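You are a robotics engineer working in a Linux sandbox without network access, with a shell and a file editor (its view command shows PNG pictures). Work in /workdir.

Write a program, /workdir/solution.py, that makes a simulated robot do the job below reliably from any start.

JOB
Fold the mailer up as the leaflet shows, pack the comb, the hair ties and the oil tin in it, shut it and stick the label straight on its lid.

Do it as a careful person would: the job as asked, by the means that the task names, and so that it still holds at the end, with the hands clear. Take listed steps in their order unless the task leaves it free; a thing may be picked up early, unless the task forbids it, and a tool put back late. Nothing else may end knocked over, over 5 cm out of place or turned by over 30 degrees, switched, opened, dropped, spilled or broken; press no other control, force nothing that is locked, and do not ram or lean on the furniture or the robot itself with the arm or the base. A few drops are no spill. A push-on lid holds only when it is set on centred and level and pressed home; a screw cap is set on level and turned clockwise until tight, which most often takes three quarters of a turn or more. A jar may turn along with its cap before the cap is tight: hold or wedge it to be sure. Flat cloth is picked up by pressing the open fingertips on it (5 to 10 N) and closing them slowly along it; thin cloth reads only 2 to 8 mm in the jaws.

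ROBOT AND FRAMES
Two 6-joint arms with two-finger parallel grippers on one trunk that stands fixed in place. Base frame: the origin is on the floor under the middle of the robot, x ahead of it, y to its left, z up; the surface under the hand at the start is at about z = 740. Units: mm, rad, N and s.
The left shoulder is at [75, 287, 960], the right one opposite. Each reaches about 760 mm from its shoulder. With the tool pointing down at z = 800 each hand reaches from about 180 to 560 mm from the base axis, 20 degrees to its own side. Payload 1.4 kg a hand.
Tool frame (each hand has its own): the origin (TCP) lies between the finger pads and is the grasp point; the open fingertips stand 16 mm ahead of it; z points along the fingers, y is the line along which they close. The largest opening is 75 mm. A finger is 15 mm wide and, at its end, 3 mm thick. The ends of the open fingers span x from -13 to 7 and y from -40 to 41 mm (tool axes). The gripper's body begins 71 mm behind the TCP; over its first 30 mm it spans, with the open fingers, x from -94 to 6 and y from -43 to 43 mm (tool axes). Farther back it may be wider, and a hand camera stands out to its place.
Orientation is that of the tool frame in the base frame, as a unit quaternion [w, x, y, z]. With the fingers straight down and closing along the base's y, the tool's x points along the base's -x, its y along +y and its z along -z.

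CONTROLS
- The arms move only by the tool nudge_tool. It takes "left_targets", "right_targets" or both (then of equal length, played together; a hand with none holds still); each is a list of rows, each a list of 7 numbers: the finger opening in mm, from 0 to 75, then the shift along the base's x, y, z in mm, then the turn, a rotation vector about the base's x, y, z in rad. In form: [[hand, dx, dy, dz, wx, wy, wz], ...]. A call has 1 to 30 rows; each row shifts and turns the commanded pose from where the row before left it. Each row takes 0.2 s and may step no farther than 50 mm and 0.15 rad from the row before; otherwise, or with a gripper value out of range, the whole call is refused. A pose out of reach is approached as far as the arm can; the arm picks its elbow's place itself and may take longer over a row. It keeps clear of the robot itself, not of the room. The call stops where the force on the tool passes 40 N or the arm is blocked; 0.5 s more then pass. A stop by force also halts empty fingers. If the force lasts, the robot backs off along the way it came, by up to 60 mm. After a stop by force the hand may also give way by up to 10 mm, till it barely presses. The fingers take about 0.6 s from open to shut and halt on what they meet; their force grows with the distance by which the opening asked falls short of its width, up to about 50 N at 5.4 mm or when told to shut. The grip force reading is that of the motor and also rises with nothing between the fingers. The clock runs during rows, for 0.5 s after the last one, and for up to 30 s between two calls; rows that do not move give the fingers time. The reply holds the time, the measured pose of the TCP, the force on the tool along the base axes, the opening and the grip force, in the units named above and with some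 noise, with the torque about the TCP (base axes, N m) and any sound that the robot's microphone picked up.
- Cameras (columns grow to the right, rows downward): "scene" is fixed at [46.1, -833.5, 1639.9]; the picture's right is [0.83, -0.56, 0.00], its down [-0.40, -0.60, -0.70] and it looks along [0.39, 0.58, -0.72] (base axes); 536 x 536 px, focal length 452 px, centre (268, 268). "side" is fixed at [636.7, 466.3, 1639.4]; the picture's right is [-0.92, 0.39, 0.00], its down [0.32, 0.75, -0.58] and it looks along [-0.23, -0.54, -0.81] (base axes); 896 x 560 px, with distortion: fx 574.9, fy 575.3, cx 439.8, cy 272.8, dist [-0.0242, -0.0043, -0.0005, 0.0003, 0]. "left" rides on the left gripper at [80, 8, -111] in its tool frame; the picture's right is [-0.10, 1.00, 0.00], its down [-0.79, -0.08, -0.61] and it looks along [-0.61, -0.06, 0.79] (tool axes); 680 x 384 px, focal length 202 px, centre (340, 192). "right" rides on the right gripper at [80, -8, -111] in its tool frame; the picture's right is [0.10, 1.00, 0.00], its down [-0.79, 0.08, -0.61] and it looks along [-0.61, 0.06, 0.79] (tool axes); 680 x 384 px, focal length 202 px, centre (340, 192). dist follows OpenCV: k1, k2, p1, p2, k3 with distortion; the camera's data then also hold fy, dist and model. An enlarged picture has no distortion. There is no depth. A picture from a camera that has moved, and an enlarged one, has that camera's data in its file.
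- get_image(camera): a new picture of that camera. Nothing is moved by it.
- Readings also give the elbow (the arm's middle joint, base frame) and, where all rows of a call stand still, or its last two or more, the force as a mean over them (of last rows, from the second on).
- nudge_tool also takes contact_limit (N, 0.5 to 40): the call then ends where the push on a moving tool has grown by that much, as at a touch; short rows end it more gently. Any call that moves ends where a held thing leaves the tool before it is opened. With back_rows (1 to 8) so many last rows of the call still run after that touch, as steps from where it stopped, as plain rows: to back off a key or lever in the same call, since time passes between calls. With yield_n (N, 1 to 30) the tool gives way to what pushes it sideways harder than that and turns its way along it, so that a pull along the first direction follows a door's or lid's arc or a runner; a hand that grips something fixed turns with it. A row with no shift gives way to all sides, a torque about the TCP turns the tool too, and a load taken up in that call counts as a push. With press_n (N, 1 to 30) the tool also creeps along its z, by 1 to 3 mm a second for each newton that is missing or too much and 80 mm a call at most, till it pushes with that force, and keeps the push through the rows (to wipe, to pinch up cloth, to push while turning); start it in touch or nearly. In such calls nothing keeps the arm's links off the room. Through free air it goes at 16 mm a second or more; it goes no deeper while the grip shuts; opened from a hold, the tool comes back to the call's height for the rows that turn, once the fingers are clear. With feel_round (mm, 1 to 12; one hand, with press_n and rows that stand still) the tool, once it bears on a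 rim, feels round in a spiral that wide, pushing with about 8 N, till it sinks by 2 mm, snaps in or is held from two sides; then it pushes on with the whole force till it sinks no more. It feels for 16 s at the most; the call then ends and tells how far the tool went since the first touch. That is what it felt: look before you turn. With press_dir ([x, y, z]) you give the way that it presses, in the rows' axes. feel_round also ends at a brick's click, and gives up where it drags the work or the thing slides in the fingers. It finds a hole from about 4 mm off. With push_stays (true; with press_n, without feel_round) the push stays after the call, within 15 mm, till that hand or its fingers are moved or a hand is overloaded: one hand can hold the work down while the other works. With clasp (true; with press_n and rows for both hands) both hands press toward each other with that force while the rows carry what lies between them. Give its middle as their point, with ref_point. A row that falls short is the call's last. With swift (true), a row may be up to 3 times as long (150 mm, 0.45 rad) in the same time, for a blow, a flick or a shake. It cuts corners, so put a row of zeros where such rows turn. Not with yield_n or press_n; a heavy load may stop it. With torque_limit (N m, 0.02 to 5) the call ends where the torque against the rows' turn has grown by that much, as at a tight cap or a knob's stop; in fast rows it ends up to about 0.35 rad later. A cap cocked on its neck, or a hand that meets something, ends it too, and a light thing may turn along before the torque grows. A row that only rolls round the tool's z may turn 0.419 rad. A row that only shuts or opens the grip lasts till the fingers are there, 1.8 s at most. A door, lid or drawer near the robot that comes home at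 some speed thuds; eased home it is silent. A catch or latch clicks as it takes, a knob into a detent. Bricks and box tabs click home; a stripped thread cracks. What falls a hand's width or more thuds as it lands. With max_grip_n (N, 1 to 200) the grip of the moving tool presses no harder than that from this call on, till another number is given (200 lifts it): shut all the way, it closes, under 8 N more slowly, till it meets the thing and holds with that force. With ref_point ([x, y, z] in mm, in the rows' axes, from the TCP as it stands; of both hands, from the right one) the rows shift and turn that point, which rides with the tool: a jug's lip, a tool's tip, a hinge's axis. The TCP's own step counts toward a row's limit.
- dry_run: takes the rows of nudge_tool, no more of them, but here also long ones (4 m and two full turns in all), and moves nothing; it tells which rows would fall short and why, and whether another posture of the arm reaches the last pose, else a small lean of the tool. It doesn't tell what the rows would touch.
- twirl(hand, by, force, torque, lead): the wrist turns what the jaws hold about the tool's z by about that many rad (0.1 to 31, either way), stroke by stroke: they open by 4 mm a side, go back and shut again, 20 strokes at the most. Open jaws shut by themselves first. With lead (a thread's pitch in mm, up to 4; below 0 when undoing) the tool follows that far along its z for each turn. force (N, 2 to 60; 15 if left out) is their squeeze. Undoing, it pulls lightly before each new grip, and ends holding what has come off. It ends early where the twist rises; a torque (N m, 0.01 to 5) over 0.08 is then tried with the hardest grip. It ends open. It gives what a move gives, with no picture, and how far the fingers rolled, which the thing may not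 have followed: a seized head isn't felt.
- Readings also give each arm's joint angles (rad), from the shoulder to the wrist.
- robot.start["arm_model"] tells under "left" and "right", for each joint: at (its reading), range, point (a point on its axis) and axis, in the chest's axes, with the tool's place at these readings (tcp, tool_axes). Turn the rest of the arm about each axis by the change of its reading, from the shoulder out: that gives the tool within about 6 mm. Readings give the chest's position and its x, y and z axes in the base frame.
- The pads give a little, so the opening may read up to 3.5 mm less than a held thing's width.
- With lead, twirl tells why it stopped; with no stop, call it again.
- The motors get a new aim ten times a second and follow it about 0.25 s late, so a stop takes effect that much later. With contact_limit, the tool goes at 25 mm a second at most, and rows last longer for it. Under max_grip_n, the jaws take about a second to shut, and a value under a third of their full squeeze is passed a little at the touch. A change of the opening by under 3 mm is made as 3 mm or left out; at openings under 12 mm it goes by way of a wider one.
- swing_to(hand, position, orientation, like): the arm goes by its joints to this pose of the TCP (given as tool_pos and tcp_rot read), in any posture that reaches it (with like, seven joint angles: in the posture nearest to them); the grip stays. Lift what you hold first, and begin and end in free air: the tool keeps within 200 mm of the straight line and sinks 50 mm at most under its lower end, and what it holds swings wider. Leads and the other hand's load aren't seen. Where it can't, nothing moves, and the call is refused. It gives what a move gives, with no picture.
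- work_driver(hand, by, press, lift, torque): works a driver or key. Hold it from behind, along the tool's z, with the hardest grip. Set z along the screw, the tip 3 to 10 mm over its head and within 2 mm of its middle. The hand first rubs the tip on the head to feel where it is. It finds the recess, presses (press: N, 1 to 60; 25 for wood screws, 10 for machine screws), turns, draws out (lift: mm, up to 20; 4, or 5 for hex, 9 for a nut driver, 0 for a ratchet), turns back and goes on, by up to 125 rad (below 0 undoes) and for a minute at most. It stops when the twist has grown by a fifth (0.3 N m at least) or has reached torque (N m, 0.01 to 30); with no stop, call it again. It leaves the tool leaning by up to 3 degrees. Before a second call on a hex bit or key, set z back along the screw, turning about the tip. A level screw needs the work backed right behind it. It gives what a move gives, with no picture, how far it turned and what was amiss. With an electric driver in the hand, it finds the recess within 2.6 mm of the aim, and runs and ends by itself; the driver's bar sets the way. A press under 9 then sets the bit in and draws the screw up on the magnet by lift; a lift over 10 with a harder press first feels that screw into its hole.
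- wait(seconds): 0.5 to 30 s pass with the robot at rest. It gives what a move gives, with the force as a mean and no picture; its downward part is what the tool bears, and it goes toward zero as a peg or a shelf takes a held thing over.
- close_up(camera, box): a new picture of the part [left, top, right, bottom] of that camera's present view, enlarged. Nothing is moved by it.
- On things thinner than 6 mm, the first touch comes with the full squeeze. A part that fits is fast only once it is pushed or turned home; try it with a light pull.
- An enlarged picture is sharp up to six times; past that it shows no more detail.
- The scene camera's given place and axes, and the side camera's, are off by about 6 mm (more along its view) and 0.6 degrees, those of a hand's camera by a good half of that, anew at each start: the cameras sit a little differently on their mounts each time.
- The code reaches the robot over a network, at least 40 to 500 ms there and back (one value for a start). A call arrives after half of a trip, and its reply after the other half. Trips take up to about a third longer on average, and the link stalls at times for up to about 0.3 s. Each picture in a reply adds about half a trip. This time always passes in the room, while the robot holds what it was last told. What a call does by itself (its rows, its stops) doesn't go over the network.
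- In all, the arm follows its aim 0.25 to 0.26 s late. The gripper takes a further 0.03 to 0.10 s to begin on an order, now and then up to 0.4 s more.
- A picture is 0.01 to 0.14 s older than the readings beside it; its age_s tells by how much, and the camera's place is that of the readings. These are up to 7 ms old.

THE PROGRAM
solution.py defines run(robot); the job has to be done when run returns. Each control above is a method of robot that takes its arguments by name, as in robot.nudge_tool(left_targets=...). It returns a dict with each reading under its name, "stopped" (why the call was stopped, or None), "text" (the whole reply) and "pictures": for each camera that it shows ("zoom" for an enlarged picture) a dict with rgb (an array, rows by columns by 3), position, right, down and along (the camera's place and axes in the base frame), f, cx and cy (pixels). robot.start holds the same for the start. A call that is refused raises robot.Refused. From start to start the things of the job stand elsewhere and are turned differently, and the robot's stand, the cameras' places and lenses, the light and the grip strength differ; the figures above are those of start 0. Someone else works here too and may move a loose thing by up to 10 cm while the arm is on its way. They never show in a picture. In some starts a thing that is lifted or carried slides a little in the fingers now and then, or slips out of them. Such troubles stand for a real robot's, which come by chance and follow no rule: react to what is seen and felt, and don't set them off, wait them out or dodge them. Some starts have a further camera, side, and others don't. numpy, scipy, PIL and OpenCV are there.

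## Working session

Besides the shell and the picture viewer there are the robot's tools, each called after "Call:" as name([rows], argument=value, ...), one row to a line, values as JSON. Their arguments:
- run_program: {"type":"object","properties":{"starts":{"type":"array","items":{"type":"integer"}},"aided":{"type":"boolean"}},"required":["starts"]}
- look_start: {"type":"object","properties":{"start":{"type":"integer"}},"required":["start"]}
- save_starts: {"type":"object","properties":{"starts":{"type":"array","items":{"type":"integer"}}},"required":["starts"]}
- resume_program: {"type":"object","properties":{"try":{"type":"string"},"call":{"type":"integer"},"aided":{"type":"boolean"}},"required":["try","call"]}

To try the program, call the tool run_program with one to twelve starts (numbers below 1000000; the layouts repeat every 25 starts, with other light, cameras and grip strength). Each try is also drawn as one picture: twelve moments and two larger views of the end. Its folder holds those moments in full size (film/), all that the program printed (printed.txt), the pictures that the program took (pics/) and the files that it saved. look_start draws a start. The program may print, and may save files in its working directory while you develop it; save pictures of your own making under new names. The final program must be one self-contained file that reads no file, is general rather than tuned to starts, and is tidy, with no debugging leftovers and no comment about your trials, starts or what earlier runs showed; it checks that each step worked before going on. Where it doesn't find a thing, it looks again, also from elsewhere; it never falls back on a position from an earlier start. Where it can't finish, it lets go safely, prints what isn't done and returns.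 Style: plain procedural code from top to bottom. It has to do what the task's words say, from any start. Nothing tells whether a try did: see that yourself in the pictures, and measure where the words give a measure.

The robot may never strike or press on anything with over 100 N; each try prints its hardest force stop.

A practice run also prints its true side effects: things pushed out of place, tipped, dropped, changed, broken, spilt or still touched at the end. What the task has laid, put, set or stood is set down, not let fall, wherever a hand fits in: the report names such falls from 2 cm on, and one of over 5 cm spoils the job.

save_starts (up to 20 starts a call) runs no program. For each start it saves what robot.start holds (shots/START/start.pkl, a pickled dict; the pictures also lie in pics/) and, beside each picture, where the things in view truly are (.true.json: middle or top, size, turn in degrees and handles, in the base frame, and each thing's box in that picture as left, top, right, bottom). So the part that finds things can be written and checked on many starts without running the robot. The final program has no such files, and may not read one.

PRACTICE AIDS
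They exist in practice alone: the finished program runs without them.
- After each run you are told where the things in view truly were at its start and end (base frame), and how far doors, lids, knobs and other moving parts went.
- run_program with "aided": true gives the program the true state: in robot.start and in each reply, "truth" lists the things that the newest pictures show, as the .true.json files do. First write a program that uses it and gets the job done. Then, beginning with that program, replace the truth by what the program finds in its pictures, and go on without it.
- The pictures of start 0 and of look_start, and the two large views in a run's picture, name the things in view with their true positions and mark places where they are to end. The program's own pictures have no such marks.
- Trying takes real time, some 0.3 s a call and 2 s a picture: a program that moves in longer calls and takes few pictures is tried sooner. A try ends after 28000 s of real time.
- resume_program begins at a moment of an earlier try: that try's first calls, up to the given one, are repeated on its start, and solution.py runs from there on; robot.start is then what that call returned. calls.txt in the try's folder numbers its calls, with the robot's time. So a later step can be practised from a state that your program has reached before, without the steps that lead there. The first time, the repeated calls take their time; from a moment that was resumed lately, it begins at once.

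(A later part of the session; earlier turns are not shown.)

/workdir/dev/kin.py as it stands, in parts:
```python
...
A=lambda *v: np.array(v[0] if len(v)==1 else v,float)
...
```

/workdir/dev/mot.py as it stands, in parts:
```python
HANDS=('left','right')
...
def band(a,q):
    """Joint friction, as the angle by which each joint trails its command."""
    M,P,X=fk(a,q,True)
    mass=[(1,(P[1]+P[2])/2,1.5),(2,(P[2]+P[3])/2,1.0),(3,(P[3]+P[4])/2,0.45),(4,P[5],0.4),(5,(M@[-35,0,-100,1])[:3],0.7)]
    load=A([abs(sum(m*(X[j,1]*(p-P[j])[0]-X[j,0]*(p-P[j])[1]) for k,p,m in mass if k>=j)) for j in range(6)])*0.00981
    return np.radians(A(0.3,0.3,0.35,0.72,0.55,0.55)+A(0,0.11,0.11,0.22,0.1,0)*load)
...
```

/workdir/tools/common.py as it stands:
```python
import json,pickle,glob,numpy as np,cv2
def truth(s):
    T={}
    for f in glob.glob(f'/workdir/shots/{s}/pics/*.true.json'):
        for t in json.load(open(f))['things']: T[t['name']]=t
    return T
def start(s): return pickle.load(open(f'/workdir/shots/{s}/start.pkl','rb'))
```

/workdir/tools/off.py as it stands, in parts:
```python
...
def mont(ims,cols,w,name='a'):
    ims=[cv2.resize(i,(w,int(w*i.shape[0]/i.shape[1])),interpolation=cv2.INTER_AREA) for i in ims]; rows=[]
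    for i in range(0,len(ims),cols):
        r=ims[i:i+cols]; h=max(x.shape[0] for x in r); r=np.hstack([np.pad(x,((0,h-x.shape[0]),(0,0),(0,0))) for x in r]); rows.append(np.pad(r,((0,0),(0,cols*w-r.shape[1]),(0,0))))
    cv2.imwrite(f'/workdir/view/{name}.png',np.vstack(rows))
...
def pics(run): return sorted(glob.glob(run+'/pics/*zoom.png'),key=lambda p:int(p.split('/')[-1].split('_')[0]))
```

```bash
cd /workdir && for s in 210 212 214 215 216 217 218 219 220 224 226; do echo == $s; python3 tools/log.py 085_start$s 'MARK the front wall' 'under' | grep -E "lifted|grip |rolled|STOPPED" | cut -c1-150; done
```

```text
== 210
166/198 STOPPED stopped in row 3 (left hand): the force on the tool passed its limit at 40 N (the readings
168/202 lifted -1,-85,-1 e -1,-1,-5 F 1,-1,23 w 66.8 3.6 B 0,-1,-1 fw=2
169/207 grip -1,-85,-1 e -1,-1,-5 F 1,0,22 w 66.2 14.0 B 0,-1,-1 fw=3
171/215 rolled 0,-74,14 e 0,9,-7 F -3,1,21 w 44.0 0.0 B 0,-1,-1 fw=13
192/239 STOPPED stopped in row 2 (left hand): the force on the tool passed its limit at 40 N (the readings
194/243 lifted -3,-85,-1 e -3,-1,-5 F -2,0,22 w 67.5 8.0 B 1,1,0 fw=9
195/249 grip -3,-86,-1 e -3,-1,-4 F -2,0,19 w 66.9 12.8 B 1,1,0 fw=9
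197/257 rolled -1,-79,18 e -1,5,-3 F -3,0,22 w 54.6 12.7 B 1,3,0 fw=48
== 212
188/235 STOPPED stopped in row 3 (left hand): the force on the tool passed its limit at 40 N (the readings
190/238 lifted -3,-87,-2 e -3,-2,-5 F -1,0,19 w 67.0 3.1 B 0,-2,1 fw=3
191/244 grip -2,-86,-1 e -2,-2,-5 F 0,0,20 w 66.0 10.8 B 0,-2,1 fw=4
193/252 rolled -2,-74,13 e -2,10,-8 F -2,1,19 w 44.9 0.1 B 0,0,1 fw=11
214/277 lifted -1,-88,-2 e -1,-4,-6 F 1,-1,22 w 68.2 10.8 B 0,2,1 fw=12
215/283 grip 0,-88,-2 e 0,-3,-5 F 0,0,22 w 67.9 10.6 B 0,2,1 fw=12
217/291 rolled 0,-77,18 e 0,6,-3 F -1,0,21 w 60.7 13.4 B 0,5,1 fw=50
== 214
173/214 lifted -1,-85,0 e -1,-1,-4 F 2,-2,22 w 65.9 0.0 B 0,-2,0 
174/216 grip -1,-80,0 e -1,4,-4 F 2,2,21 w 44.1 2.2 B 1,-4,0 
176/224 rolled 0,-72,14 e 0,11,-7 F -3,2,20 w 42.8 0.1 B 1,-4,0 
198/251 lifted -1,-84,0 e -1,0,-4 F 2,0,22 w 65.9 0.0 B 0,-1,0 
199/257 grip -1,-84,0 e -1,0,-4 F 1,0,20 w 64.6 9.5 B 0,-1,0 
201/264 rolled 0,-71,15 e 0,12,-6 F -3,3,20 w 44.5 0.0 B 1,-3,0 
223/291 lifted -1,-83,-1 e -1,1,-5 F 2,0,22 w 67.1 6.3 B 0,-1,0 
224/297 grip -1,-83,-1 e -1,2,-4 F 1,0,22 w 66.7 14.2 B 0,-1,0 fw=3
226/305 rolled 0,-73,15 e 0,11,-6 F -2,2,19 w 45.8 0.1 B 2,0,0 fw=12
246/329 lifted -3,-87,0 e -3,-2,-4 F 2,0,23 w 68.3 11.5 B 1,1,0 fw=14
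247/335 grip -4,-87,-1 e -4,-3,-4 F 1,-1,22 w 68.2 11.1 B 1,1,0 fw=15
249/343 rolled -2,-78,20 e -2,5,-1 F -3,-1,21 w 59.7 13.8 B 2,3,0 fw=54
== 215
174/244 lifted 0,-85,0 e 0,0,-4 F 1,-2,23 w 66.5 1.9 B 2,-2,0 fw=3
175/250 grip -1,-85,0 e -1,-1,-3 F 0,-1,21 w 65.8 13.9 B 2,-2,0 fw=4
176/257 STOPPED stopped in row 27 (left hand): the force on the tool passed its limit at 40 N (the reading
177/260 rolled 2,-73,15 e 2,10,-6 F -3,0,20 w 44.4 0.1 B 2,1,0 fw=13
200/293 lifted -1,-88,-1 e -1,-4,-4 F 0,-2,24 w 68.6 16.0 B 2,1,0 fw=12
201/299 grip -2,-88,0 e -2,-3,-4 F 1,-1,23 w 68.6 14.8 B 2,1,0 fw=12
203/307 rolled 0,-82,20 e 0,2,-1 F -4,-1,22 w 60.2 9.5 B 2,1,0 fw=52
== 216
152/197 lifted -2,-86,-2 e -2,-1,-5 F 0,-1,20 w 66.0 0.8 B -1,-2,0 fw=3
153/203 grip -2,-87,-1 e -2,-2,-5 F 1,-2,21 w 63.2 8.1 B -1,-2,0 fw=3
155/211 rolled -1,-75,15 e -1,9,-7 F -1,-1,18 w 43.6 0.0 B 0,1,0 fw=9
193/257 lifted -1,-88,-1 e -1,-3,-4 F 2,-1,22 w 68.0 11.5 B -1,2,0 fw=10
194/263 grip -2,-88,-1 e -2,-3,-4 F 2,-1,21 w 67.6 10.8 B -1,2,0 fw=10
196/271 rolled -1,-73,14 e -1,10,-7 F -1,0,19 w 43.2 0.1 B 0,2,0 fw=13
218/298 lifted -1,-87,-1 e -1,-3,-5 F 2,-3,20 w 67.6 11.9 B -1,1,0 fw=16
219/304 grip -1,-88,-1 e -1,-3,-4 F 3,-2,22 w 67.6 12.2 B -1,1,0 fw=16
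221/312 rolled -1,-78,19 e -1,6,-2 F -1,-2,20 w 59.6 12.1 B -1,3,1 fw=54
== 217
186/255 STOPPED stopped in row 3 (left hand): the force on the tool passed its limit at 40 N (the readings
188/259 lifted -1,-86,-2 e -1,-1,-6 F -1,-1,20 w 66.2 1.2 B 1,-1,0 fw=2
189/265 grip -1,-86,-1 e -1,-1,-5 F -1,-1,20 w 65.1 10.7 B 1,-1,0 fw=2
191/273 rolled 0,-73,13 e 0,10,-8 F -1,1,20 w 43.3 0.2 B 1,-1,0 fw=12
231/327 lifted -2,-89,-2 e -2,-4,-5 F 3,-2,22 w 68.4 15.1 B 1,0,0 fw=10
232/333 grip -2,-89,-2 e -2,-5,-5 F 3,-1,22 w 68.4 14.1 B 1,0,0 fw=11
234/341 rolled -1,-81,19 e -1,2,-2 F -1,0,21 w 60.7 10.6 B 1,0,0 fw=50
== 218
192/262 lifted -1,-85,-2 e -1,0,-6 F -1,-2,23 w 66.8 1.5 B 1,-2,0 
193/268 grip 0,-85,-2 e 0,0,-5 F -3,-2,22 w 66.0 11.9 B 1,-2,0 
195/276 rolled 1,-72,14 e 1,11,-7 F -3,1,19 w 42.4 0.1 B 1,-1,0 fw=13
216/305 lifted 0,-87,-1 e 0,-2,-5 F -1,-1,23 w 68.6 14.1 B 1,0,0 fw=16
217/311 grip 0,-87,-1 e 0,-2,-5 F 0,-2,23 w 68.4 13.2 B 1,0,0 fw=16
219/319 rolled 1,-79,19 e 1,4,-2 F -1,-1,22 w 59.8 9.2 B 1,2,1 fw=56
== 219
172/235 lifted -4,-84,-2 e -4,0,-6 F -2,-2,19 w 67.2 6.1 B 1,-3,0 
173/241 grip -3,-84,-2 e -3,0,-6 F -1,-2,21 w 66.3 11.0 B 1,-3,0 fw=2
175/249 rolled -2,-72,14 e -2,11,-7 F -2,0,18 w 43.2 0.1 B 0,-1,0 fw=11
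197/279 lifted -2,-86,-1 e -2,-2,-5 F -1,-2,20 w 67.8 12.0 B 0,1,1 fw=13
198/285 grip -2,-87,-1 e -2,-2,-5 F -2,-2,20 w 67.5 10.9 B 0,1,1 fw=13
200/294 rolled -1,-79,19 e -1,5,-2 F -2,-2,20 w 59.7 13.2 B 0,3,1 fw=52
== 220
223/278 STOPPED stopped in row 2 (left hand): the force on the tool passed its limit at 40 N (the readings
225/281 lifted -2,-86,-1 e -2,-1,-4 F -2,0,19 w 66.9 2.9 B -1,-2,1 fw=3
226/288 grip -2,-86,-1 e -2,-1,-4 F -1,0,20 w 66.1 13.0 B -1,-2,1 fw=3
228/296 rolled -2,-74,14 e -2,10,-7 F -2,2,19 w 44.5 0.0 B 0,-1,1 fw=8
248/322 lifted 2,-90,0 e 2,-5,-4 F -1,-1,23 w 67.8 10.5 B 0,0,1 fw=11
249/328 grip 2,-90,0 e 2,-5,-4 F 0,-1,22 w 67.8 10.5 B 0,0,1 fw=11
251/336 rolled 2,-81,19 e 2,3,-2 F -1,-1,20 w 61.0 16.4 B 0,2,1 fw=50
== 224
245/291 lifted -4,-87,-2 e -4,-3,-6 F 0,0,19 w 66.4 4.8 B 1,-2,0 fw=3
246/298 grip -3,-87,-2 e -3,-3,-5 F 1,-1,21 w 65.2 8.3 B 1,-2,0 fw=3
248/306 rolled -3,-73,12 e -3,10,-9 F -2,2,19 w 42.4 0.0 B 1,-3,0 fw=10
268/330 STOPPED stopped in row 2 (left hand): the force on the tool passed its limit at 40 N (the readings
270/334 lifted -3,-87,-2 e -3,-3,-5 F -1,0,21 w 67.6 7.0 B 1,-2,1 fw=8
271/340 grip -3,-87,-1 e -4,-3,-5 F 0,0,20 w 67.2 12.6 B 1,-2,1 fw=9
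273/348 rolled -2,-79,16 e -2,4,-5 F 0,0,20 w 53.0 12.5 B 1,1,1 fw=42
== 226
167/211 lifted -3,-86,-2 e -3,-2,-6 F 0,-2,21 w 67.0 6.7 B 1,-2,0 fw=2
168/217 grip -3,-86,-2 e -3,-1,-5 F 0,-1,21 w 66.1 11.7 B 1,-2,0 fw=3
170/226 rolled -2,-72,13 e -2,11,-8 F -1,0,19 w 42.6 0.1 B 2,-1,0 fw=11
190/251 STOPPED stopped in row 1 (left hand): the force on the tool passed its limit at 40 N (the readings
192/255 lifted -4,-86,-1 e -4,-2,-5 F -1,0,21 w 67.6 7.4 B 1,0,0 fw=8
193/261 grip -4,-86,-2 e -4,-2,-5 F -1,0,19 w 66.7 10.7 B 1,0,0 fw=9
195/269 rolled -3,-79,17 e -3,4,-4 F 0,0,22 w 54.5 7.7 B 2,2,0 fw=47
```

```bash
cd /workdir && cat dev/box.py | cut -c1-220; ls runs/085_start221 runs/085_start221/film; python3 tools/log.py 085_start221 '' 'MARK the front' | cut -c1-160 | head -30
```

```text
def quad(x0,x1,y0,y1): return A([(x0,y0),(x1,y0),(x1,y1),(x0,y1)])
def symmetric(half): return A(half+[(-x,y) for x,y in half[::-1]])
def net():
    """The blank's panels: the parent, a point on the crease, the way out from it, and the outline."""
    panels={'base':(None,(0,0),(1,0),quad(-98.3,98.3,-59,59)),
     'front':('base',(0,-59),(0,-1),symmetric([(95,-59),(95,-124),(11,-124),(7,-116.5),(2,-114)])),
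     'back':('base',(0,59),(0,1),quad(-95,95,59,124)),
     'lid':('back',(0,124),(0,1),quad(-87.2,87.2,124,238.6)),
     'flap':('lid',(0,238.6),(0,1),symmetric([(83.2,238.6),(83.2,275),(81.5,284),(76,292),(63,297)]))}
    ear=A([(95,62),(146,62),(150.5,67),(150.5,106),(126.5,119.2),(95,122)])
    for s in (1,-1):
        panels['front ear',s]=('front',(95*s,0),(s,0),ear*(s,-1))
        panels['back ear',s]=('back',(95*s,0),(s,0),ear*(s,1))
        panels['outer',s]=('base',(98.3*s,0),(s,0),quad(98.3*s,163.3*s,-60.5,60.5))
        panels['top',s]=(('outer',s),(163.3*s,0),(s,0),quad(163.3*s,170.2*s,-58,58))
        panels['inner',s]=(('top',s),(170.2*s,0),(s,0),A([(170.2,-56.7),(233.3,-53.6),(233.3,-42),(235.4,-41),(235.4,-21),(233.3,-20),(233.3,20),(235.4,21),(235.4,41),(233.3,42),(233.3,53.6),(170.2,56.7)])*(s,1))
        panels['wing',s]=('lid',(87.2*s,0),(s,0),A([(87.2,125.5),(105,130),(118.3,139.7),(133.2,157.6),(143.6,174),(144,212),(87.2,232)])*(s,1))
    return panels
PANELS=net()
NAMES=list(PANELS)
def fold(name,angle):
    """A panel's frame in its parent's, at this bend."""
    _,at,out,_=PANELS[name]; R=rot(A(out[1],-out[0],0)*np.radians(angle)); o=A(*at,1.5)
    return T(R,o-R@o)
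def panel_frame(name,bends):
    parent=PANELS[name][0]
    return np.eye(4) if parent is None else panel_frame(parent,bends)@fold(name,bends.get(name,0))
def panel_frames(B,bends):
    frames={}
    for name,panel in PANELS.items(): frames[name]=frames[panel[0]]@fold(name,bends.get(name,0)) if panel[0] else B
    return A(list(frames.values()))
def hangs_on(name,other): return name is not None and (name==other or hangs_on(PANELS[name][0],other))
def chart():
    """The panel's number at each half millimetre of the flat blank."""
    ids=np.full((1200,1200),-1,'i2')
    for k,(_,_,_,outline) in enumerate(PANELS.values()):
        cv2.fillPoly(ids,[np.round((outline+(300,200))*32).astype('i4')],k,shift=4)
    return ids
CHART=chart()
def panel_at(xy):
    i=np.clip((xy+(300,200))*2+0.5,0,1199).astype(int)
    return CHART[i[...,1],i[...,0]]
def rims():
    """Points along the panels' edges: place, outward direction, panel, and whether the edge is cut."""
    found=[]
    for k,(_,_,_,outline) in enumerate(PANELS.values()):
        for a,b in zip(outline,np.roll(outline,-1,0)):
            length=np.linalg.norm(b-a); n=A(b[1]-a[1],a[0]-b[0])/length
            if length<10: continue
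            for p in np.linspace(a,b,2*int(length/5.5)+1)[1::2]:
                out=n if panel_at(p-n*1.5)==k else -n
                found.append((*p,*out,k,panel_at(p+out)<0))
    found=A(found)
    return found[:,:2],found[:,2:4],found[:,4].astype(int),found[:,5]>0
RIM,RIM_OUT,RIM_PANEL,RIM_CUT=rims()
runs/085_start221:
calls.txt
film
film.png
looks.pkl
mark_finding_the_things.pkl
mark_putting_the_goods_aside.pkl
mark_the_front_wall.pkl
out.txt
pics
printed.txt
solution.py

runs/085_start221/film:
00_0s.png
01_42s.png
02_100s.png
03_149s.png
04_214s.png
05_336s.png
06_466s.png
07_729s.png
08_853s.png
09_1000s.png
10_1234s.png
11_1427s.png
== 085_start221
0/0 MARK finding the things cpu 0 17:26:03
6/7 blank [321.1 -53.3] -116.0 [('scene', 269, [320.0, -48.0]), ('right', 185, [299.0, -46.0]), ('side', 144, [317.0, -57.0])]
10/7 FOUND label [348.1 -422.8] -76 mis 4.4 err [5 3 0] pic 8
48/91 views 18 frame off [-13 2 2]
56/91 FOUND label [324.5 -428.9] -78 mis 0.9 err [-1 -1 0] pic 36
61/100 FOUND comb [573. 93.1] 53 mis 2.5 err [1 0 180] pic 40
65/100 FOUND hair ties [326.2 251.9] 108 mis 2.7 err [2 -1 180] pic 44
69/100 FOUND oil tin [527.6 297.3] 53 mis 2.7 err [1 -1 123] pic 48
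69/100 MARK putting the goods aside cpu 7 17:28:40
74/108 FOUND oil tin [531.3 297.5] 158 mis 1.1 err [2 3 -132] pic 52
79/120 got oil tin l [-423 34 9] e [-2 0 2] F [0 0 0] w 51.5 o [-2 3 1] B [0 0 0] 
82/126 set oil tin l [-515 -125 8] e [2 0 2] F [0 0 5] w 51.5 o [-3 3 0] B [0 0 0] 
88/129 FOUND oil tin [433.7 453.2] 92 mis 1.0 err [2 3 152] pic 56
93/135 FOUND hair ties [326.7 252.2] 108 mis 1.7 err [2 -1 180] pic 60
96/144 got hair ties l [-285 -127 6] e [0 -1 -1] F [-2 1 0] w 47.2 o [-4 4 1] B [0 0 0] 
99/151 set hair ties l [-466 -219 7] e [2 0 1] F [1 0 4] w 47.2 o [-4 4 1] B [0 0 0] 
105/154 FOUND hair ties [326.8 449.9] 35 mis 1.2 err [-1 -1 0] pic 64
110/163 FOUND comb [572.3 92.8] 53 mis 1.1 err [2 0 180] pic 68
112/169 draw 49 l [-249 201 2] e [4 0 -4] F [-1 0 2] w 0.0 o [-4 5 1] B [0 0 0] 
113/172 drawn l [-250 143 6] e [3 2 0] F [0 3 -1] w 0.0 o [-4 5 1] B [0 0 0] 
118/174 FOUND comb [532.3 121.9] 35 mis 0.7 err [1 1 180] pic 72
123/181 FOUND comb [532.1 121.8] 35 mis 1.6 err [2 0 180] pic 76
127/193 got comb l [-267 117 9] e [0 2 2] F [0 3 0] w 39.0 o [-5 5 1] B [0 0 0] 
130/200 set comb l [-572 -20 10] e [0 -1 4] F [-1 -1 5] w 39.0 o [-5 5 1] B [0 0 0] 
135/203 FOUND comb [555.4 455.4] 10 mis 0.8 err [-1 0 180] pic 79
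```

```bash
cd /workdir && cat tools/off.py | cut -c1-200; cat tools/log.py | cut -c1-200; cat dev/cal.py
```

```text
import sys; sys.path.insert(0,'/workdir/tools')
from common import *
exec(open('/workdir/solution.py').read())
np.set_printoptions(suppress=True,linewidth=200,precision=1)
class R_: start=start(22)
setup(R_)
def say(*a): print(*a)
def draw(shot,B,bends,k=1):
    im=cv2.resize(shot['rgb'][...,::-1].astype('u1'),None,fx=k,fy=k,interpolation=cv2.INTER_CUBIC); im[cv2.resize(shot['clear'],None,fx=k,fy=k)<.5]//=2
    P,panel,uv,n=contour(shot,panel_frames(B,bends))
    if len(P):
        off,ok=find_edges(shot,uv,n,3)
        for u,o,f in zip(uv,off,ok): cv2.circle(im,tuple(((u*k-.5)*16).astype(int)),20,(0,0,255) if not f else (0,255,0) if abs(o)<1.3 else (255,100,0),-1,cv2.LINE_AA,4)
    return im
def mont(ims,cols,w,name='a'):
    ims=[cv2.resize(i,(w,int(w*i.shape[0]/i.shape[1])),interpolation=cv2.INTER_AREA) for i in ims]; rows=[]
    for i in range(0,len(ims),cols):
        r=ims[i:i+cols]; h=max(x.shape[0] for x in r); r=np.hstack([np.pad(x,((0,h-x.shape[0]),(0,0),(0,0))) for x in r]); rows.append(np.pad(r,((0,0),(0,cols*w-r.shape[1]),(0,0))))
    cv2.imwrite(f'/workdir/view/{name}.png',np.vstack(rows))
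import glob
def looks(run):
    run='/workdir/runs/'+run; f=open(run+'/looks.pkl','rb'); Ls=[]; P=pics(run)
    while 1:
        try: L=pickle.load(f)
        except EOFError: break
        for k,s in enumerate(L['shots']): s['file']=P[L['npic']-len(L['shots'])+k]
        Ls.append(L)
    return Ls
def reshoot(L):
    return [dict(develop(dict(rgb=cv2.imread(s['file'])[...,::-1],f=s['f'],cx=s['centre'][0],cy=s['centre'][1]),C,s['slack'],L['balls']),name=s['name']) for s in L['shots'] for C in [T(s['C'][:3,:3],s
def pics(run): return sorted(glob.glob(run+'/pics/*zoom.png'),key=lambda p:int(p.split('/')[-1].split('_')[0]))
import sys,glob,re
# usage: log.py run[_startS] [from-regex [to-regex]] ; brief unless a range is given
pat=sys.argv[1]
for d in sorted(glob.glob('/workdir/runs/%s*'%pat)):
    try: L=open(d+'/out.txt').read().split('\n')
    except OSError: continue
    print('==',d.split('/')[-1])
    if len(sys.argv)>2:
        on=False
        for l in L:
            if not on and re.search(sys.argv[2],l): on=True
            elif on and len(sys.argv)>3 and re.search(sys.argv[3],l): break
            if not on or not l: continue
            m=re.search(r'LOOK\d+ \w+ r\d+ n\d+ s(\S+) b\S+ mv \[(.*?)\] err \[(.*?)\] (.*)',l)
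            if m and not m[4] and max(abs(int(v)) for v in (m[2]+' '+m[3]).split())<3: continue
            print(re.sub(r' +',' ',re.sub(r'\[ +','[',l))[:210])
    else:
        o=[]
        for l in L:
            m=re.match(r'(\S+) MARK (.*) cpu (\d+)',l)
            if m: o.append('|%s %s'%(m[1],m[2].replace('the ','')[:10]))
            m=re.search(r'^(\S+) LOOK\d+ \w+ r(\d+) n(\d+) s(\S+) b(\S+) mv \[(.*?)\] err \[(.*?)\]',l)
            if m and (max(abs(int(v)) for v in m[7].split())>3 or float(m[4])<.65): o.append('{%s s%s err %s}'%(m[1].split('/')[0],m[4],','.join(m[7].split())))
            if re.search('FAILED|IK short|STOPPED|LABEL end|out of reach| IN ',l): o.append('{'+re.sub(r' +',' ',l)[:200 if 'FAILED' in l else 60]+'}')
        print(' '.join(o))
def seen_q(h,p):
    """The joint angles at which a hand's picture was taken."""
    a=ARM[h]
    return ik(a,cam_T(p)@np.linalg.inv(a['cam']),a['q'],0,-0.1)[0]-PLAY*a['lead']
def sight_blank(shot,B):
    """The camera's pose over the flat blank and that pose's covariance, or None."""
    found=search_place([shot],B,{},45,8); shot=dict(shot,C=B@np.linalg.inv(found)@shot['C'])
    fit=refine([shot],B,{},{},dict(B=B,bends={},reach=1e-3),(14,9,5,3,3))
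    if fit['count']>50 and fit['share']>0.6: return fit['shots'][0]['C'],fit['cover'][3:9,3:9]
def calibrate(views,B):
    """Fits the arms' errors to their cameras' views of the blank. Gives the blank's place."""
    prior=np.r_[[2.5]*6,5,5,5,.7,.7,.7,3,3,3,.35,.35,.35]; play=np.diag([.5,.5,.5,.15,.15,.15])**2
    weights=[np.linalg.cholesky(np.linalg.inv(cover+play)).T for _,_,_,cover in views]
    def misses(x):
        shift=nudged(B,*x[:3])@np.linalg.inv(B); cal=dict(left=x[3:21],right=x[21:]); out=[x[:3]/20,x[3:]/np.r_[prior,prior]]
        for (h,q,C,_),W in zip(views,weights):
            a,b=true_fk(h,q,cal[h])@mount(h,cal[h]),shift@C
            out.append(W@np.r_[a[:3,3]-b[:3,3],np.degrees(rvec(a[:3,:3]@b[:3,:3].T))])
        return np.concatenate(out)
    fit=least_squares(misses,np.r_[0,0,0,ARM['left']['cal'],ARM['right']['cal']],loss='soft_l1',f_scale=2,x_scale=np.r_[5,5,1,prior,prior],ftol=1e-4); x=fit.x
    ARM['left']['cal'],ARM['right']['cal']=x[3:21],x[21:]
    return nudged(B,*x[:3])
```

```bash
cd /workdir && sed -n 200,210p runs/085_start221/calls.txt | cut -c1-400; python3 tools/log.py 085_start214 'MARK packing' | cut -c1-200 | head -40
```

```text
200 281.7 s close_up
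201 284.1 s nudge_tool
202 285.4 s nudge_tool
203 288.4 s nudge_tool
204 290.1 s nudge_tool
205 292.1 s nudge_tool
206 294.6 s nudge_tool
207 301.4 s nudge_tool
208 302.7 s nudge_tool
209 310.4 s wait
210 311.6 s nudge_tool
== 085_start214
566/906 MARK packing cpu 40 17:56:17
571/909 LOOK54 scrilesi r8 n855 s0.82 b0.8 mv [0 0 0] err [0 -1 0] backE+ 82(1)/90
573/913 wall r [58 -62 40] e [0 -2 -2] F [1 0 4] w 2.6 o [0 -1 1] B [1 0 -1] bw=89 fw=89
575/919 dragged r [61 -62 43] e [3 -1 1] F [1 -1 3] w 2.6 o [0 -1 2] B [4 -1 0] bw=89 fw=89
583/926 LOOK55 scrilesi r8 n903 s0.82 b0.9 mv [3 -3 0] err [0 -1 0] 
588/931 FOUND comb [550.8 451.2] 10 mis 0.7 err [2 2 -179] pic 292
592/941 got comb l [-137 436 6] e [1 -1 -1] F [1 3 -1] w 39.0 o [-2 -1 1] B [0 1 0] bw=89 fw=89
594/946 STOPPED stopped in row 8 (left hand): the held thing left the tool; the commanded pose is now the 
600/953 FOUND comb [607.5 403.4] 6 mis 3.9 err [3 -2 -180] pic 296
600/953 route left [34.1 3.4] [3.3 59.8]
606/964 FOUND comb [609. 399.2] 6 mis 0.7 err [2 2 -180] pic 300
611/975 got comb l [-60 435 7] e [0 -2 0] F [3 4 0] w 39.0 o [2 2 1] B [-1 48 3] bw=89
618/985 LOOK56 scrilesi r8 n50 s0.07 b1.8 mv [0 12 3] err [-1 -36 0] 
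622/985 LOOK57 scrilesi r55 n198 s0.24 b1.7 mv [-5 105 3] err [-1 57 0] front 81(2)/89
624/992 set l [-8 2 4] e [-10 -1 -6] F [-1 0 1] w 39.0 o [3 2 1] B [-1 49 2] bw=90 fw=89
629/1001 pushed l [1 15 11] e [-1 -2 0] F [0 0 1] w 0.0 o [3 3 2] B [-2 58 1] bw=90 fw=89
632/1005 PACKED comb 72.197655
632/1005 IN comb [-4 -21 180] 748.0 0
638/1014 FOUND hair ties [338.9 450.1] 9 mis 2.7 err [3 3 180] pic 313
641/1022 got hair ties l [-294 293 6] e [0 0 -1] F [0 0 2] w 47.0 o [4 2 1] B [-2 58 1] bw=90
647/1031 LOOK58 scrilesi r8 n102 s0.13 b1.4 mv [-1 18 2] err [0 -40 1] back 84(1)/90 backE+ 82(2)/90
651/1031 LOOK59 scrilesi r55 n114 s0.13 b1.7 mv [-10 105 9] err [-7 46 8] backE+ 81(3)/90 outer- 84(1)/90
653/1037 set l [27 -14 7] e [-5 -1 -3] F [-1 0 3] w 47.0 o [5 3 2] B [-2 58 1] bw=90 fw=89
657/1043 PACKED hair ties 89.607635
657/1043 IN hair ties [27 -76 178] 748.0 0
662/1050 FOUND oil tin [434.2 448.4] 29 mis 0.6 err [-2 -5 31] pic 326
664/1057 got oil tin l [-222 357 8] e [1 0 1] F [0 0 4] w 51.3 o [5 3 1] B [-2 61 2] bw=90
671/1068 LOOK60 scrilesi r8 n72 s0.11 b1.4 mv [-1 21 2] err [-1 -41 0] 
675/1068 LOOK61 scrilesi r55 n169 s0.23 b2.0 mv [-5 117 3] err [-1 56 1] 
677/1074 set l [-44 -14 9] e [-4 0 -1] F [-1 -1 5] w 51.3 o [5 3 2] B [-2 61 2] bw=90 fw=89
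681/1080 PACKED oil tin 186.70387
681/1080 IN oil tin [-42 -76 -26] 749.0 0
681/1080 MARK the wings cpu 52 18:00:55
687/1091 LOOK62 scrilesi r8 n102 s0.13 b1.1 mv [-2 24 1] err [-1 -40 0] backE+ 78(2)/90
691/1091 LOOK63 scrilesi r55 n87 s0.12 b1.6 mv [-15 84 -26] err [-13 20 -27] backE+ 82(1)/90
700/1100 LOOK64 scrilesi r15 n63 s0.08 b1.5 mv [2 42 5] err [3 -23 4] backE+ 81(1)/90
704/1100 LOOK65 scrilesi r55 n92 s0.13 b1.7 mv [-11 83 -24] err [-9 19 -25] backE+ 81(2)/90
709/1107 LOOK66 scrilesi r15 n89 s0.09 b1.7 mv [-1 41 1] err [0 -23 0] frontE+ 95(1)/90 outer+ 79(0)/90
713/1107 LOOK67 scrilesi r55 n179 s0.22 b1.4 mv [-3 132 1] err [0 68 0] 
```

```bash
cd /workdir && python3 tools/log.py 085_start224 'MARK packing' | cut -c1-200 | head -40; grep -h -E "PACKED| IN " runs/085_*/out.txt | cut -d' ' -f2- | tr -s ' ' | paste - - | sort | cut -c1-100
```

```text
== 085_start224
593/924 MARK packing cpu 48 17:58:11
598/927 LOOK56 scrilesi r8 n874 s0.88 b1.0 mv [0 0 0] err [-1 -1 0] inner+ 90(3)/95
600/932 wall r [59 -61 44] e [1 -1 2] F [1 0 3] w 2.6 o [0 -3 1] B [1 1 0] bw=89 fw=89 riw=95 rwt=84
602/937 dragged r [57 -63 44] e [-1 -3 2] F [1 -1 3] w 2.6 o [-2 -2 2] B [0 -4 0] bw=89 fw=89 riw=95 rwt=84
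610/946 LOOK57 scrilesi r8 n814 s0.83 b1.1 mv [-1 -3 0] err [-1 1 0] 
615/952 FOUND comb [550.9 454.8] 10 mis 1.4 err [-1 0 180] pic 324
619/959 got comb l [-128 447 15] e [7 7 8] F [1 2 0] w 75.0 o [-2 -4 2] B [1 -1 0] bw=89 fw=89 llw=3 riw=95 rwt=84
625/962 FOUND comb [550.9 454.8] 10 mis 1.4 err [-1 0 180] pic 328
629/962 FOUND comb [550.9 454.8] 10 mis 1.4 err [-1 0 180] pic 332
633/962 FOUND comb [550.8 454.8] 10 mis 1.4 err [-1 0 180] pic 336
637/962 FOUND comb [550.8 454.7] 10 mis 1.6 err [-1 0 180] pic 340
641/962 FOUND comb [551. 454.8] 10 mis 1.3 err [-1 0 180] pic 344
645/962 FOUND comb [551. 454.7] 10 mis 1.4 err [-1 0 180] pic 348
649/962 FOUND comb [550.9 454.8] 10 mis 1.4 err [-1 0 180] pic 352
653/962 FOUND comb [550.9 454.8] 10 mis 1.4 err [-1 0 180] pic 356
653/962 FAILED packing the comb will not stay in the hand ['pack', 'take_up']
PACKED comb 64.39578	IN comb [-20 29 7] 751.0 0
PACKED comb 69.673744	IN comb [ -15 34 -177] 751.0 0
PACKED comb 69.83078	IN comb [ -10 35 -178] 751.0 0
PACKED comb 69.92601	IN comb [-11 35 3] 751.0 0
PACKED comb 72.197655	IN comb [ -4 -21 180] 748.0 0
PACKED comb 73.337975	IN comb [ 1 36 -2] 751.0 0
PACKED comb 74.68953	IN comb [ -1 37 180] 751.0 0
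PACKED comb 79.79578	IN comb [-2 37 0] 751.0 0
PACKED comb 83.57453	IN comb [-1 37 0] 751.0 0
PACKED comb 90.331635	IN comb [-1 35 -2] 751.0 0
PACKED hair ties 85.04991	IN hair ties [ 23 -17 -1] 751.0 0
PACKED hair ties 85.054794	IN hair ties [ 25 -13 180] 751.0 0
PACKED hair ties 86.757484	IN hair ties [ 19 -15 -1] 751.0 0
PACKED hair ties 87.71355	IN hair ties [ 25 -15 -1] 751.0 0
PACKED hair ties 88.746635	IN hair ties [ 27 -15 180] 751.0 0
PACKED hair ties 89.594406	IN hair ties [ 23 -18 0] 751.0 0
PACKED hair ties 89.607635	IN hair ties [ 27 -76 178] 748.0 0
PACKED hair ties 89.75	IN hair ties [ 26 -16 180] 751.0 0
PACKED hair ties 91.72819	IN hair ties [ 21 -15 0] 751.0 0
PACKED hair ties 91.91146	IN hair ties [ 28 -17 -179] 751.0 0
PACKED oil tin 152.7595	IN oil tin [-49 -19 -10] 760.0 18
PACKED oil tin 155.25177	IN oil tin [-48 -15 27] 752.0 0
PACKED oil tin 158.60994	IN oil tin [-46 -19 53] 752.0 0
PACKED oil tin 159.51353	IN oil tin [-48 -17 45] 752.0 0
PACKED oil tin 160.64453	IN oil tin [-46 -15 148] 752.0 0
PACKED oil tin 162.1884	IN oil tin [-44 -15 4] 752.0 0
PACKED oil tin 164.22762	IN oil tin [-44 -17 180] 752.0 0
PACKED oil tin 166.3671	IN oil tin [-46 -16 87] 752.0 0
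PACKED oil tin 166.39021	IN oil tin [ -43 -16 -146] 752.0 0
PACKED oil tin 186.70387	IN oil tin [-42 -76 -26] 749.0 0
```

```bash
cd /workdir && grep -E "^(59[2-9]|60[0-9]|61[0-2])/" runs/085_start214/out.txt | cut -c1-330; echo; grep -E "^(61[5-9]|62[0-9])/" runs/085_start224/out.txt | cut -c1-330; sed -n 590,612p runs/085_start214/calls.txt | tr '\n' ';'; echo;  sed -n 612,630p runs/085_start224/calls.txt | tr '\n' ';'; cat runs/085_start214/printed.txt | tail
```

```text
592/941 got comb l [-137  436    6] e [ 1 -1 -1] F [ 1  3 -1] w 39.0 o [-2 -1  1] B [0 1 0] bw=89 fw=89
594/946 STOPPED stopped in row 8 (left hand): the held thing left the tool; the commanded pose is now the 
600/953 FOUND comb [607.5 403.4] 6 mis 3.9 err [   3   -2 -180] pic 296
600/953 route left [34.1  3.4] [ 3.3 59.8]
606/964 FOUND comb [609.  399.2] 6 mis 0.7 err [   2    2 -180] pic 300
611/975 got comb l [-60 435   7] e [ 0 -2  0] F [3 4 0] w 39.0 o [2 2 1] B [-1 48  3] bw=89

615/952 FOUND comb [550.9 454.8] 10 mis 1.4 err [ -1   0 180] pic 324
619/959 got comb l [-128  447   15] e [7 7 8] F [1 2 0] w 75.0 o [-2 -4  2] B [ 1 -1  0] bw=89 fw=89 llw=3 riw=95 rwt=84
625/962 FOUND comb [550.9 454.8] 10 mis 1.4 err [ -1   0 180] pic 328
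629/962 FOUND comb [550.9 454.8] 10 mis 1.4 err [ -1   0 180] pic 332
590 935.4 s nudge_tool;591 936.5 s nudge_tool;592 941.0 s nudge_tool;593 942.2 s nudge_tool;594 946.1 s nudge_tool;595 951.3 s nudge_tool;596 953.3 s nudge_tool;597 953.4 s close_up;598 953.5 s close_up;599 953.6 s close_up;600 953.8 s close_up;601 962.1 s nudge_tool;602 964.1 s nudge_tool;603 964.2 s close_up;604 964.3 s close_up;605 964.5 s close_up;606 964.6 s close_up;607 967.3 s nudge_tool;608 968.5 s nudge_tool;609 969.7 s nudge_tool;610 970.9 s nudge_tool;611 975.3 s nudge_tool;612 976.5 s nudge_tool;
612 951.7 s close_up;613 951.9 s close_up;614 952.0 s close_up;615 952.2 s close_up;616 955.0 s nudge_tool;617 956.2 s nudge_tool;618 957.4 s nudge_tool;619 958.6 s nudge_tool;620 960.2 s nudge_tool;621 961.7 s nudge_tool;622 961.8 s close_up;623 961.9 s close_up;624 962.1 s close_up;625 962.3 s close_up;626 962.5 s close_up;627 962.7 s close_up;628 962.9 s close_up;629 963.1 s close_up;630 963.3 s close_up;
```

```bash
cd /workdir && grep -E "RESYNC|TEXT|route|STOPPED" runs/085_start224/out.txt | cut -c1-250; grep -E "comb" runs/085_start224/out.txt | head -12| cut -c1-150; cat > tools/t30.py <<'E'
exec(open('/workdir/tools/off.py').read())
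P=pics('/workdir/runs/085_start224')
mont([cv2.imread(p) for p in P[320:328]],4,380)
E
python3 tools/t30.py; ls runs/085_start224/film
```

```text
85/111 RESYNC 10.6
268/330 STOPPED stopped in row 2 (left hand): the force on the tool passed its limit at 40 N (the readings
281/364 RESYNC 8.2
306/404 RESYNC 10.3
483/730 TEXT ['heard: click, click']
572/896 TEXT ['heard: click, click']
61/89 FOUND comb [606.7 313.6] 104 mis 3.4 err [ 2 -2  0] pic 40
128/161 FOUND comb [606.2 310.8] 104 mis 1.7 err [-1 -1  0] pic 84
136/171 FOUND comb [549.4 311.6] 100 mis 1.3 err [ 0 -1 -1] pic 88
141/175 FOUND comb [549.4 311.6] 100 mis 1.2 err [ 0 -1 -1] pic 92
143/183 got comb l [  44 -226    2] e [ 0  1 -5] F [-2 -1  3] w 39.2 o [-5 -3  4] B [56 35 10] 
146/189 set comb l [ 109 -359    4] e [ 0 -1 -2] F [0 0 1] w 39.2 o [-6 -3  4] B [56 35 10] 
152/192 FOUND comb [550.9 454.8] 10 mis 0.9 err [ -1   0 180] pic 96
615/952 FOUND comb [550.9 454.8] 10 mis 1.4 err [ -1   0 180] pic 324
619/959 got comb l [-128  447   15] e [7 7 8] F [1 2 0] w 75.0 o [-2 -4  2] B [ 1 -1  0] bw=89 fw=89 llw=3 riw=95 rwt=84
625/962 FOUND comb [550.9 454.8] 10 mis 1.4 err [ -1   0 180] pic 328
629/962 FOUND comb [550.9 454.8] 10 mis 1.4 err [ -1   0 180] pic 332
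633/962 FOUND comb [550.8 454.8] 10 mis 1.4 err [ -1   0 180] pic 336
00_0s.png
01_46s.png
02_77s.png
03_126s.png
04_183s.png
05_232s.png
06_323s.png
07_404s.png
08_556s.png
09_766s.png
10_856s.png
11_968s.png
```

View /workdir/view/a.png

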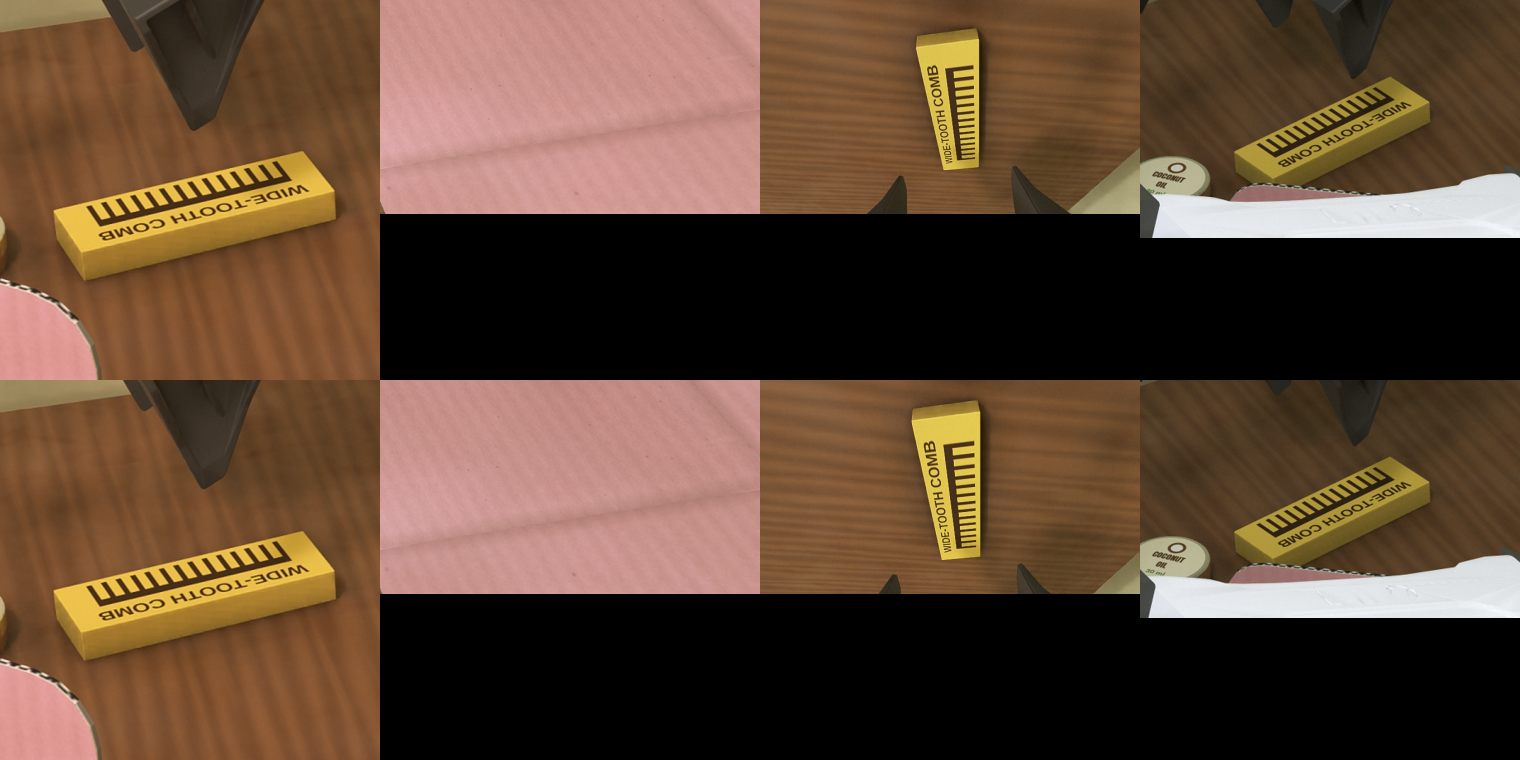

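```bash
cd /workdir && cat dev/kin.py | cut -c1-200 | sed -n 1,60p; cat > tools/t31.py <<'E'
exec(open('/workdir/tools/off.py').read())
import os
np.set_printoptions(suppress=True,linewidth=200,precision=2)
for d in sorted(glob.glob('/workdir/runs/085_*')):
    for h in HANDS:
        E=[];L=[];Bd=[]
        for m in sorted(glob.glob(d+'/mark_*.pkl'),key=os.path.getmtime)[1:]:
            arm=pickle.load(open(m,'rb'))[0][h]
            if np.abs(arm['push']).max()>0: continue
            E.append(np.degrees(arm['q']-arm['qd']));L.append(arm['lead']);Bd.append(np.degrees(band(arm,arm['qd'])))
        E,L,Bd=A(E),A(L),A(Bd); ok=np.abs(L)>.95
        print(d[-3:],h[0],len(E),'over',((E*L*ok).sum(0)/np.maximum((Bd*ok).sum(0),1e-6)),'mean',E.mean(0),'rms',np.sqrt((E**2).mean(0)))
print(Bd.mean(0))
E
python3 tools/t31.py
```

```text
import math
import re
import cv2
import numpy as np
from scipy.optimize import least_squares
from scipy.spatial.distance import cdist
from scipy.spatial.transform import Rotation as Rot
A=lambda *v: np.array(v[0] if len(v)==1 else v,float)
def rot(v): return cv2.Rodrigues(np.asarray(v,float).reshape(3,1))[0]
def rvec(R): return Rot.from_matrix(R).as_rotvec()
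def qmat(q): return Rot.from_quat([q[1],q[2],q[3],q[0]]).as_matrix()
def unit(v): v=np.asarray(v,float); return v/np.linalg.norm(v)
def T(R=None,p=(0,0,0)):
    M=np.eye(4)
    if R is not None: M[:3,:3]=R
    M[:3,3]=p; return M
def Rz(deg): return rot([0,0,np.radians(deg)])
def Ry(deg): return rot([0,np.radians(deg),0])
def Rx(deg): return rot([np.radians(deg),0,0])
DOWN=np.diag([-1.,1,-1])
J=[0,1,3,4,5,6]
def make_arm(start,h):
    m=start['arm_model'][h]; C=A(start['chest position'])
    U,_,V=np.linalg.svd(A(m['tool_axes']).T)
    arm=dict(at=A(m['at'])[J],lo=A(m['range'])[J,0],hi=A(m['range'])[J,1],pt=A(m['point'])[J]+C,ax=A([unit(m['axis'][j]) for j in J]),tool=T(U@V,A(m['tcp'])+C))
    return dict(arm,twist=twists(arm))
def fk(arm,q,full=False):
    """The tool's pose at these joint angles (or at a stack of them); with full, also the joints' places and axes."""
    M=np.eye(4); P=[];X=[]
    for i,(p,x) in enumerate(zip(arm['pt'],arm['ax'])):
        P.append(M[...,:3,:3]@p+M[...,:3,3]); X.append(M[...,:3,:3]@x)
        W=arm['twist'][i]; t=(q[...,i]-arm['at'][i])[...,None,None]
        M=M@(np.eye(4)+np.sin(t)*W+(1-np.cos(t))*(W@W))
    M=M@arm['tool']
    return (M,A(np.broadcast_arrays(*P)),A(np.broadcast_arrays(*X))) if full else M
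def twists(arm):
    W=np.zeros((6,4,4))
    for i,(p,x) in enumerate(zip(arm['pt'],arm['ax'])): W[i,:3,:3]=np.cross(np.eye(3),x); W[i,:3,3]=np.cross(p,x)
    return W
def jac(arm,q):
    M,P,X=fk(arm,q,True)
    return M,np.vstack([np.cross(X,M[:3,3]-P).T,X.T])
def ik(arm,G,q,offset=0,margin=0.03,n=40):
    q=A(q).copy(); W=A(1,1,1,200,200,200)
    for _ in range(n):
        M,Jm=jac(arm,q); e=np.r_[G[:3,3]-M[:3,3],rvec(G[:3,:3]@M[:3,:3].T)]*W
        if np.linalg.norm(e)<0.2: break
        Jw=Jm*W[:,None]; d=np.linalg.solve(Jw.T@Jw+25*np.eye(6),Jw.T@e)
        q=np.clip(q+d*min(1,0.4/np.abs(d).max()),arm['lo']+offset+margin,arm['hi']+offset-margin)
    return q,np.linalg.norm(e)
def pose(r,h): return T(qmat(r[h+'_tcp_rot']),r[h+'_tool_pos'])
210 l 8 over [-0.69  0.08 -0.13 -0.39 -0.15 -0.59] mean [ 0.21 -0.09  0.09 -0.3  -0.01  0.1 ] rms [0.33 0.2  0.37 0.96 0.4  0.43]
210 r 8 over [ 0.07  0.33  0.24 -0.1   0.23 -0.17] mean [-0.02 -0.31  0.16 -0.07  0.26  0.11] rms [0.16 0.44 0.57 0.55 0.36 0.34]
212 l 11 over [-0.82  0.15  0.12 -0.33  0.2  -0.5 ] mean [ 0.25 -0.16 -0.09 -0.28  0.1   0.35] rms [0.37 0.38 0.22 0.5  0.28 0.57]
212 r 11 over [-0.14  0.44  0.11 -0.13  0.32  0.03] mean [ 0.04 -0.36  0.06 -0.1   0.22  0.08] rms [0.28 0.47 0.59 0.5  0.36 0.4 ]
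214 l 8 over [-0.48 -0.01  0.23 -0.29  0.28 -0.38] mean [ 0.07  0.01 -0.2  -0.22  0.16  0.16] rms [0.24 0.27 0.29 0.66 0.24 0.28]
214 r 8 over [-0.09  0.23  0.46  0.04 -0.15  0.31] mean [ 0.03 -0.08 -0.33 -0.11  0.05  0.2 ] rms [0.2  0.31 0.57 0.38 0.21 0.33]
215 l 11 over [-1.17  0.35 -0.23 -0.6   0.57 -0.09] mean [ 0.34 -0.33  0.26 -0.46  0.79  0.28] rms [0.44 0.47 0.75 0.88 1.   0.55]
215 r 11 over [ 0.53  0.16  0.37  0.52 -0.29  0.04] mean [-0.12 -0.14 -0.43  0.39  0.19 -0.07] rms [0.26 0.23 0.58 0.52 0.4  0.22]
216 l 11 over [ 0.46  0.04  0.34 -0.38  0.41 -0.03] mean [-0.12 -0.04 -0.21 -0.29  0.11 -0.02] rms [0.29 0.21 0.43 0.67 0.28 0.32]
216 r 11 over [-0.34  0.29  0.4  -0.32 -0.38 -0.18] mean [ 0.09 -0.28  0.21 -0.24  0.06  0.47] rms [0.21 0.41 0.64 0.48 0.38 0.53]
217 l 11 over [ 0.67 -0.03  0.05 -0.16  0.07  0.04] mean [-0.18  0.03 -0.33 -0.08  0.04 -0.05] rms [0.3  0.37 0.52 0.75 0.26 0.19]
217 r 11 over [ 0.28  0.15  0.16  0.28 -0.31  0.28] mean [-0.09 -0.05 -0.15  0.06  0.23  0.01] rms [0.26 0.27 0.45 0.56 0.33 0.33]
218 l 11 over [-0.71  0.22  0.03 -0.38  0.15 -0.41] mean [ 0.2  -0.22 -0.16 -0.3   0.14  0.23] rms [0.32 0.37 0.38 0.92 0.28 0.35]
218 r 11 over [-0.92  0.13  0.31  0.56 -0.18 -0.51] mean [ 0.24 -0.01 -0.55  0.33  0.08  0.28] rms [0.45 0.3  0.7  0.54 0.38 0.51]
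219 l 11 over [ 0.11  0.39  0.22 -0.16  0.13 -0.22] mean [ 0.06 -0.4  -0.13  0.    0.17  0.17] rms [0.21 0.51 0.43 0.81 0.29 0.38]
219 r 11 over [-0.3   0.23  0.14 -0.08  0.25 -0.09] mean [ 0.09 -0.22 -0.02 -0.06  0.24  0.38] rms [0.21 0.41 0.37 0.31 0.39 0.4 ]
220 l 11 over [-0.06  0.12 -0.34 -0.31 -0.35 -0.11] mean [ 0.02 -0.12  0.33 -0.3  -0.15 -0.  ] rms [0.28 0.35 0.59 0.7  0.41 0.31]
220 r 11 over [ 0.03  0.49  0.43  0.39 -0.01 -0.13] mean [ 0.08 -0.3  -0.18  0.35  0.06  0.2 ] rms [0.22 0.55 0.66 0.69 0.21 0.25]
221 l 2 over [ 0.31  0.38 -0.04 -1.06 -0.15  0.1 ] mean [-0.09 -0.48  0.03 -0.83  0.45 -0.05] rms [0.1  0.55 0.16 1.26 0.58 0.12]
221 r 2 over [ 0.57  0.21  0.48  0.73  0.04 -0.12] mean [ 0.17  0.18 -0.44 -0.54 -0.02  0.06] rms [0.26 0.27 0.6  0.56 0.14 0.13]
224 l 7 over [-0.46  0.34 -0.02  0.04  0.15 -0.08] mean [ 0.14 -0.35  0.02  0.03  0.18  0.07] rms [0.24 0.49 0.35 0.65 0.24 0.35]
224 r 7 over [ 0.17  0.34  0.44  0.24 -0.04 -0.11] mean [-0.05 -0.31 -0.4   0.05  0.16 -0.01] rms [0.13 0.37 0.63 0.51 0.25 0.26]
226 l 11 over [-0.34  0.03  0.   -0.42  0.03 -0.53] mean [ 0.1  -0.03 -0.09 -0.31  0.04  0.21] rms [0.22 0.48 0.43 0.68 0.22 0.39]
226 r 11 over [-0.12  0.37  0.42  0.1  -0.05  0.02] mean [ 0.03 -0.38 -0.03  0.07  0.18  0.2 ] rms [0.3  0.47 0.62 0.57 0.34 0.26]
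[0.3  0.95 0.9  0.74 0.56 0.55]
```

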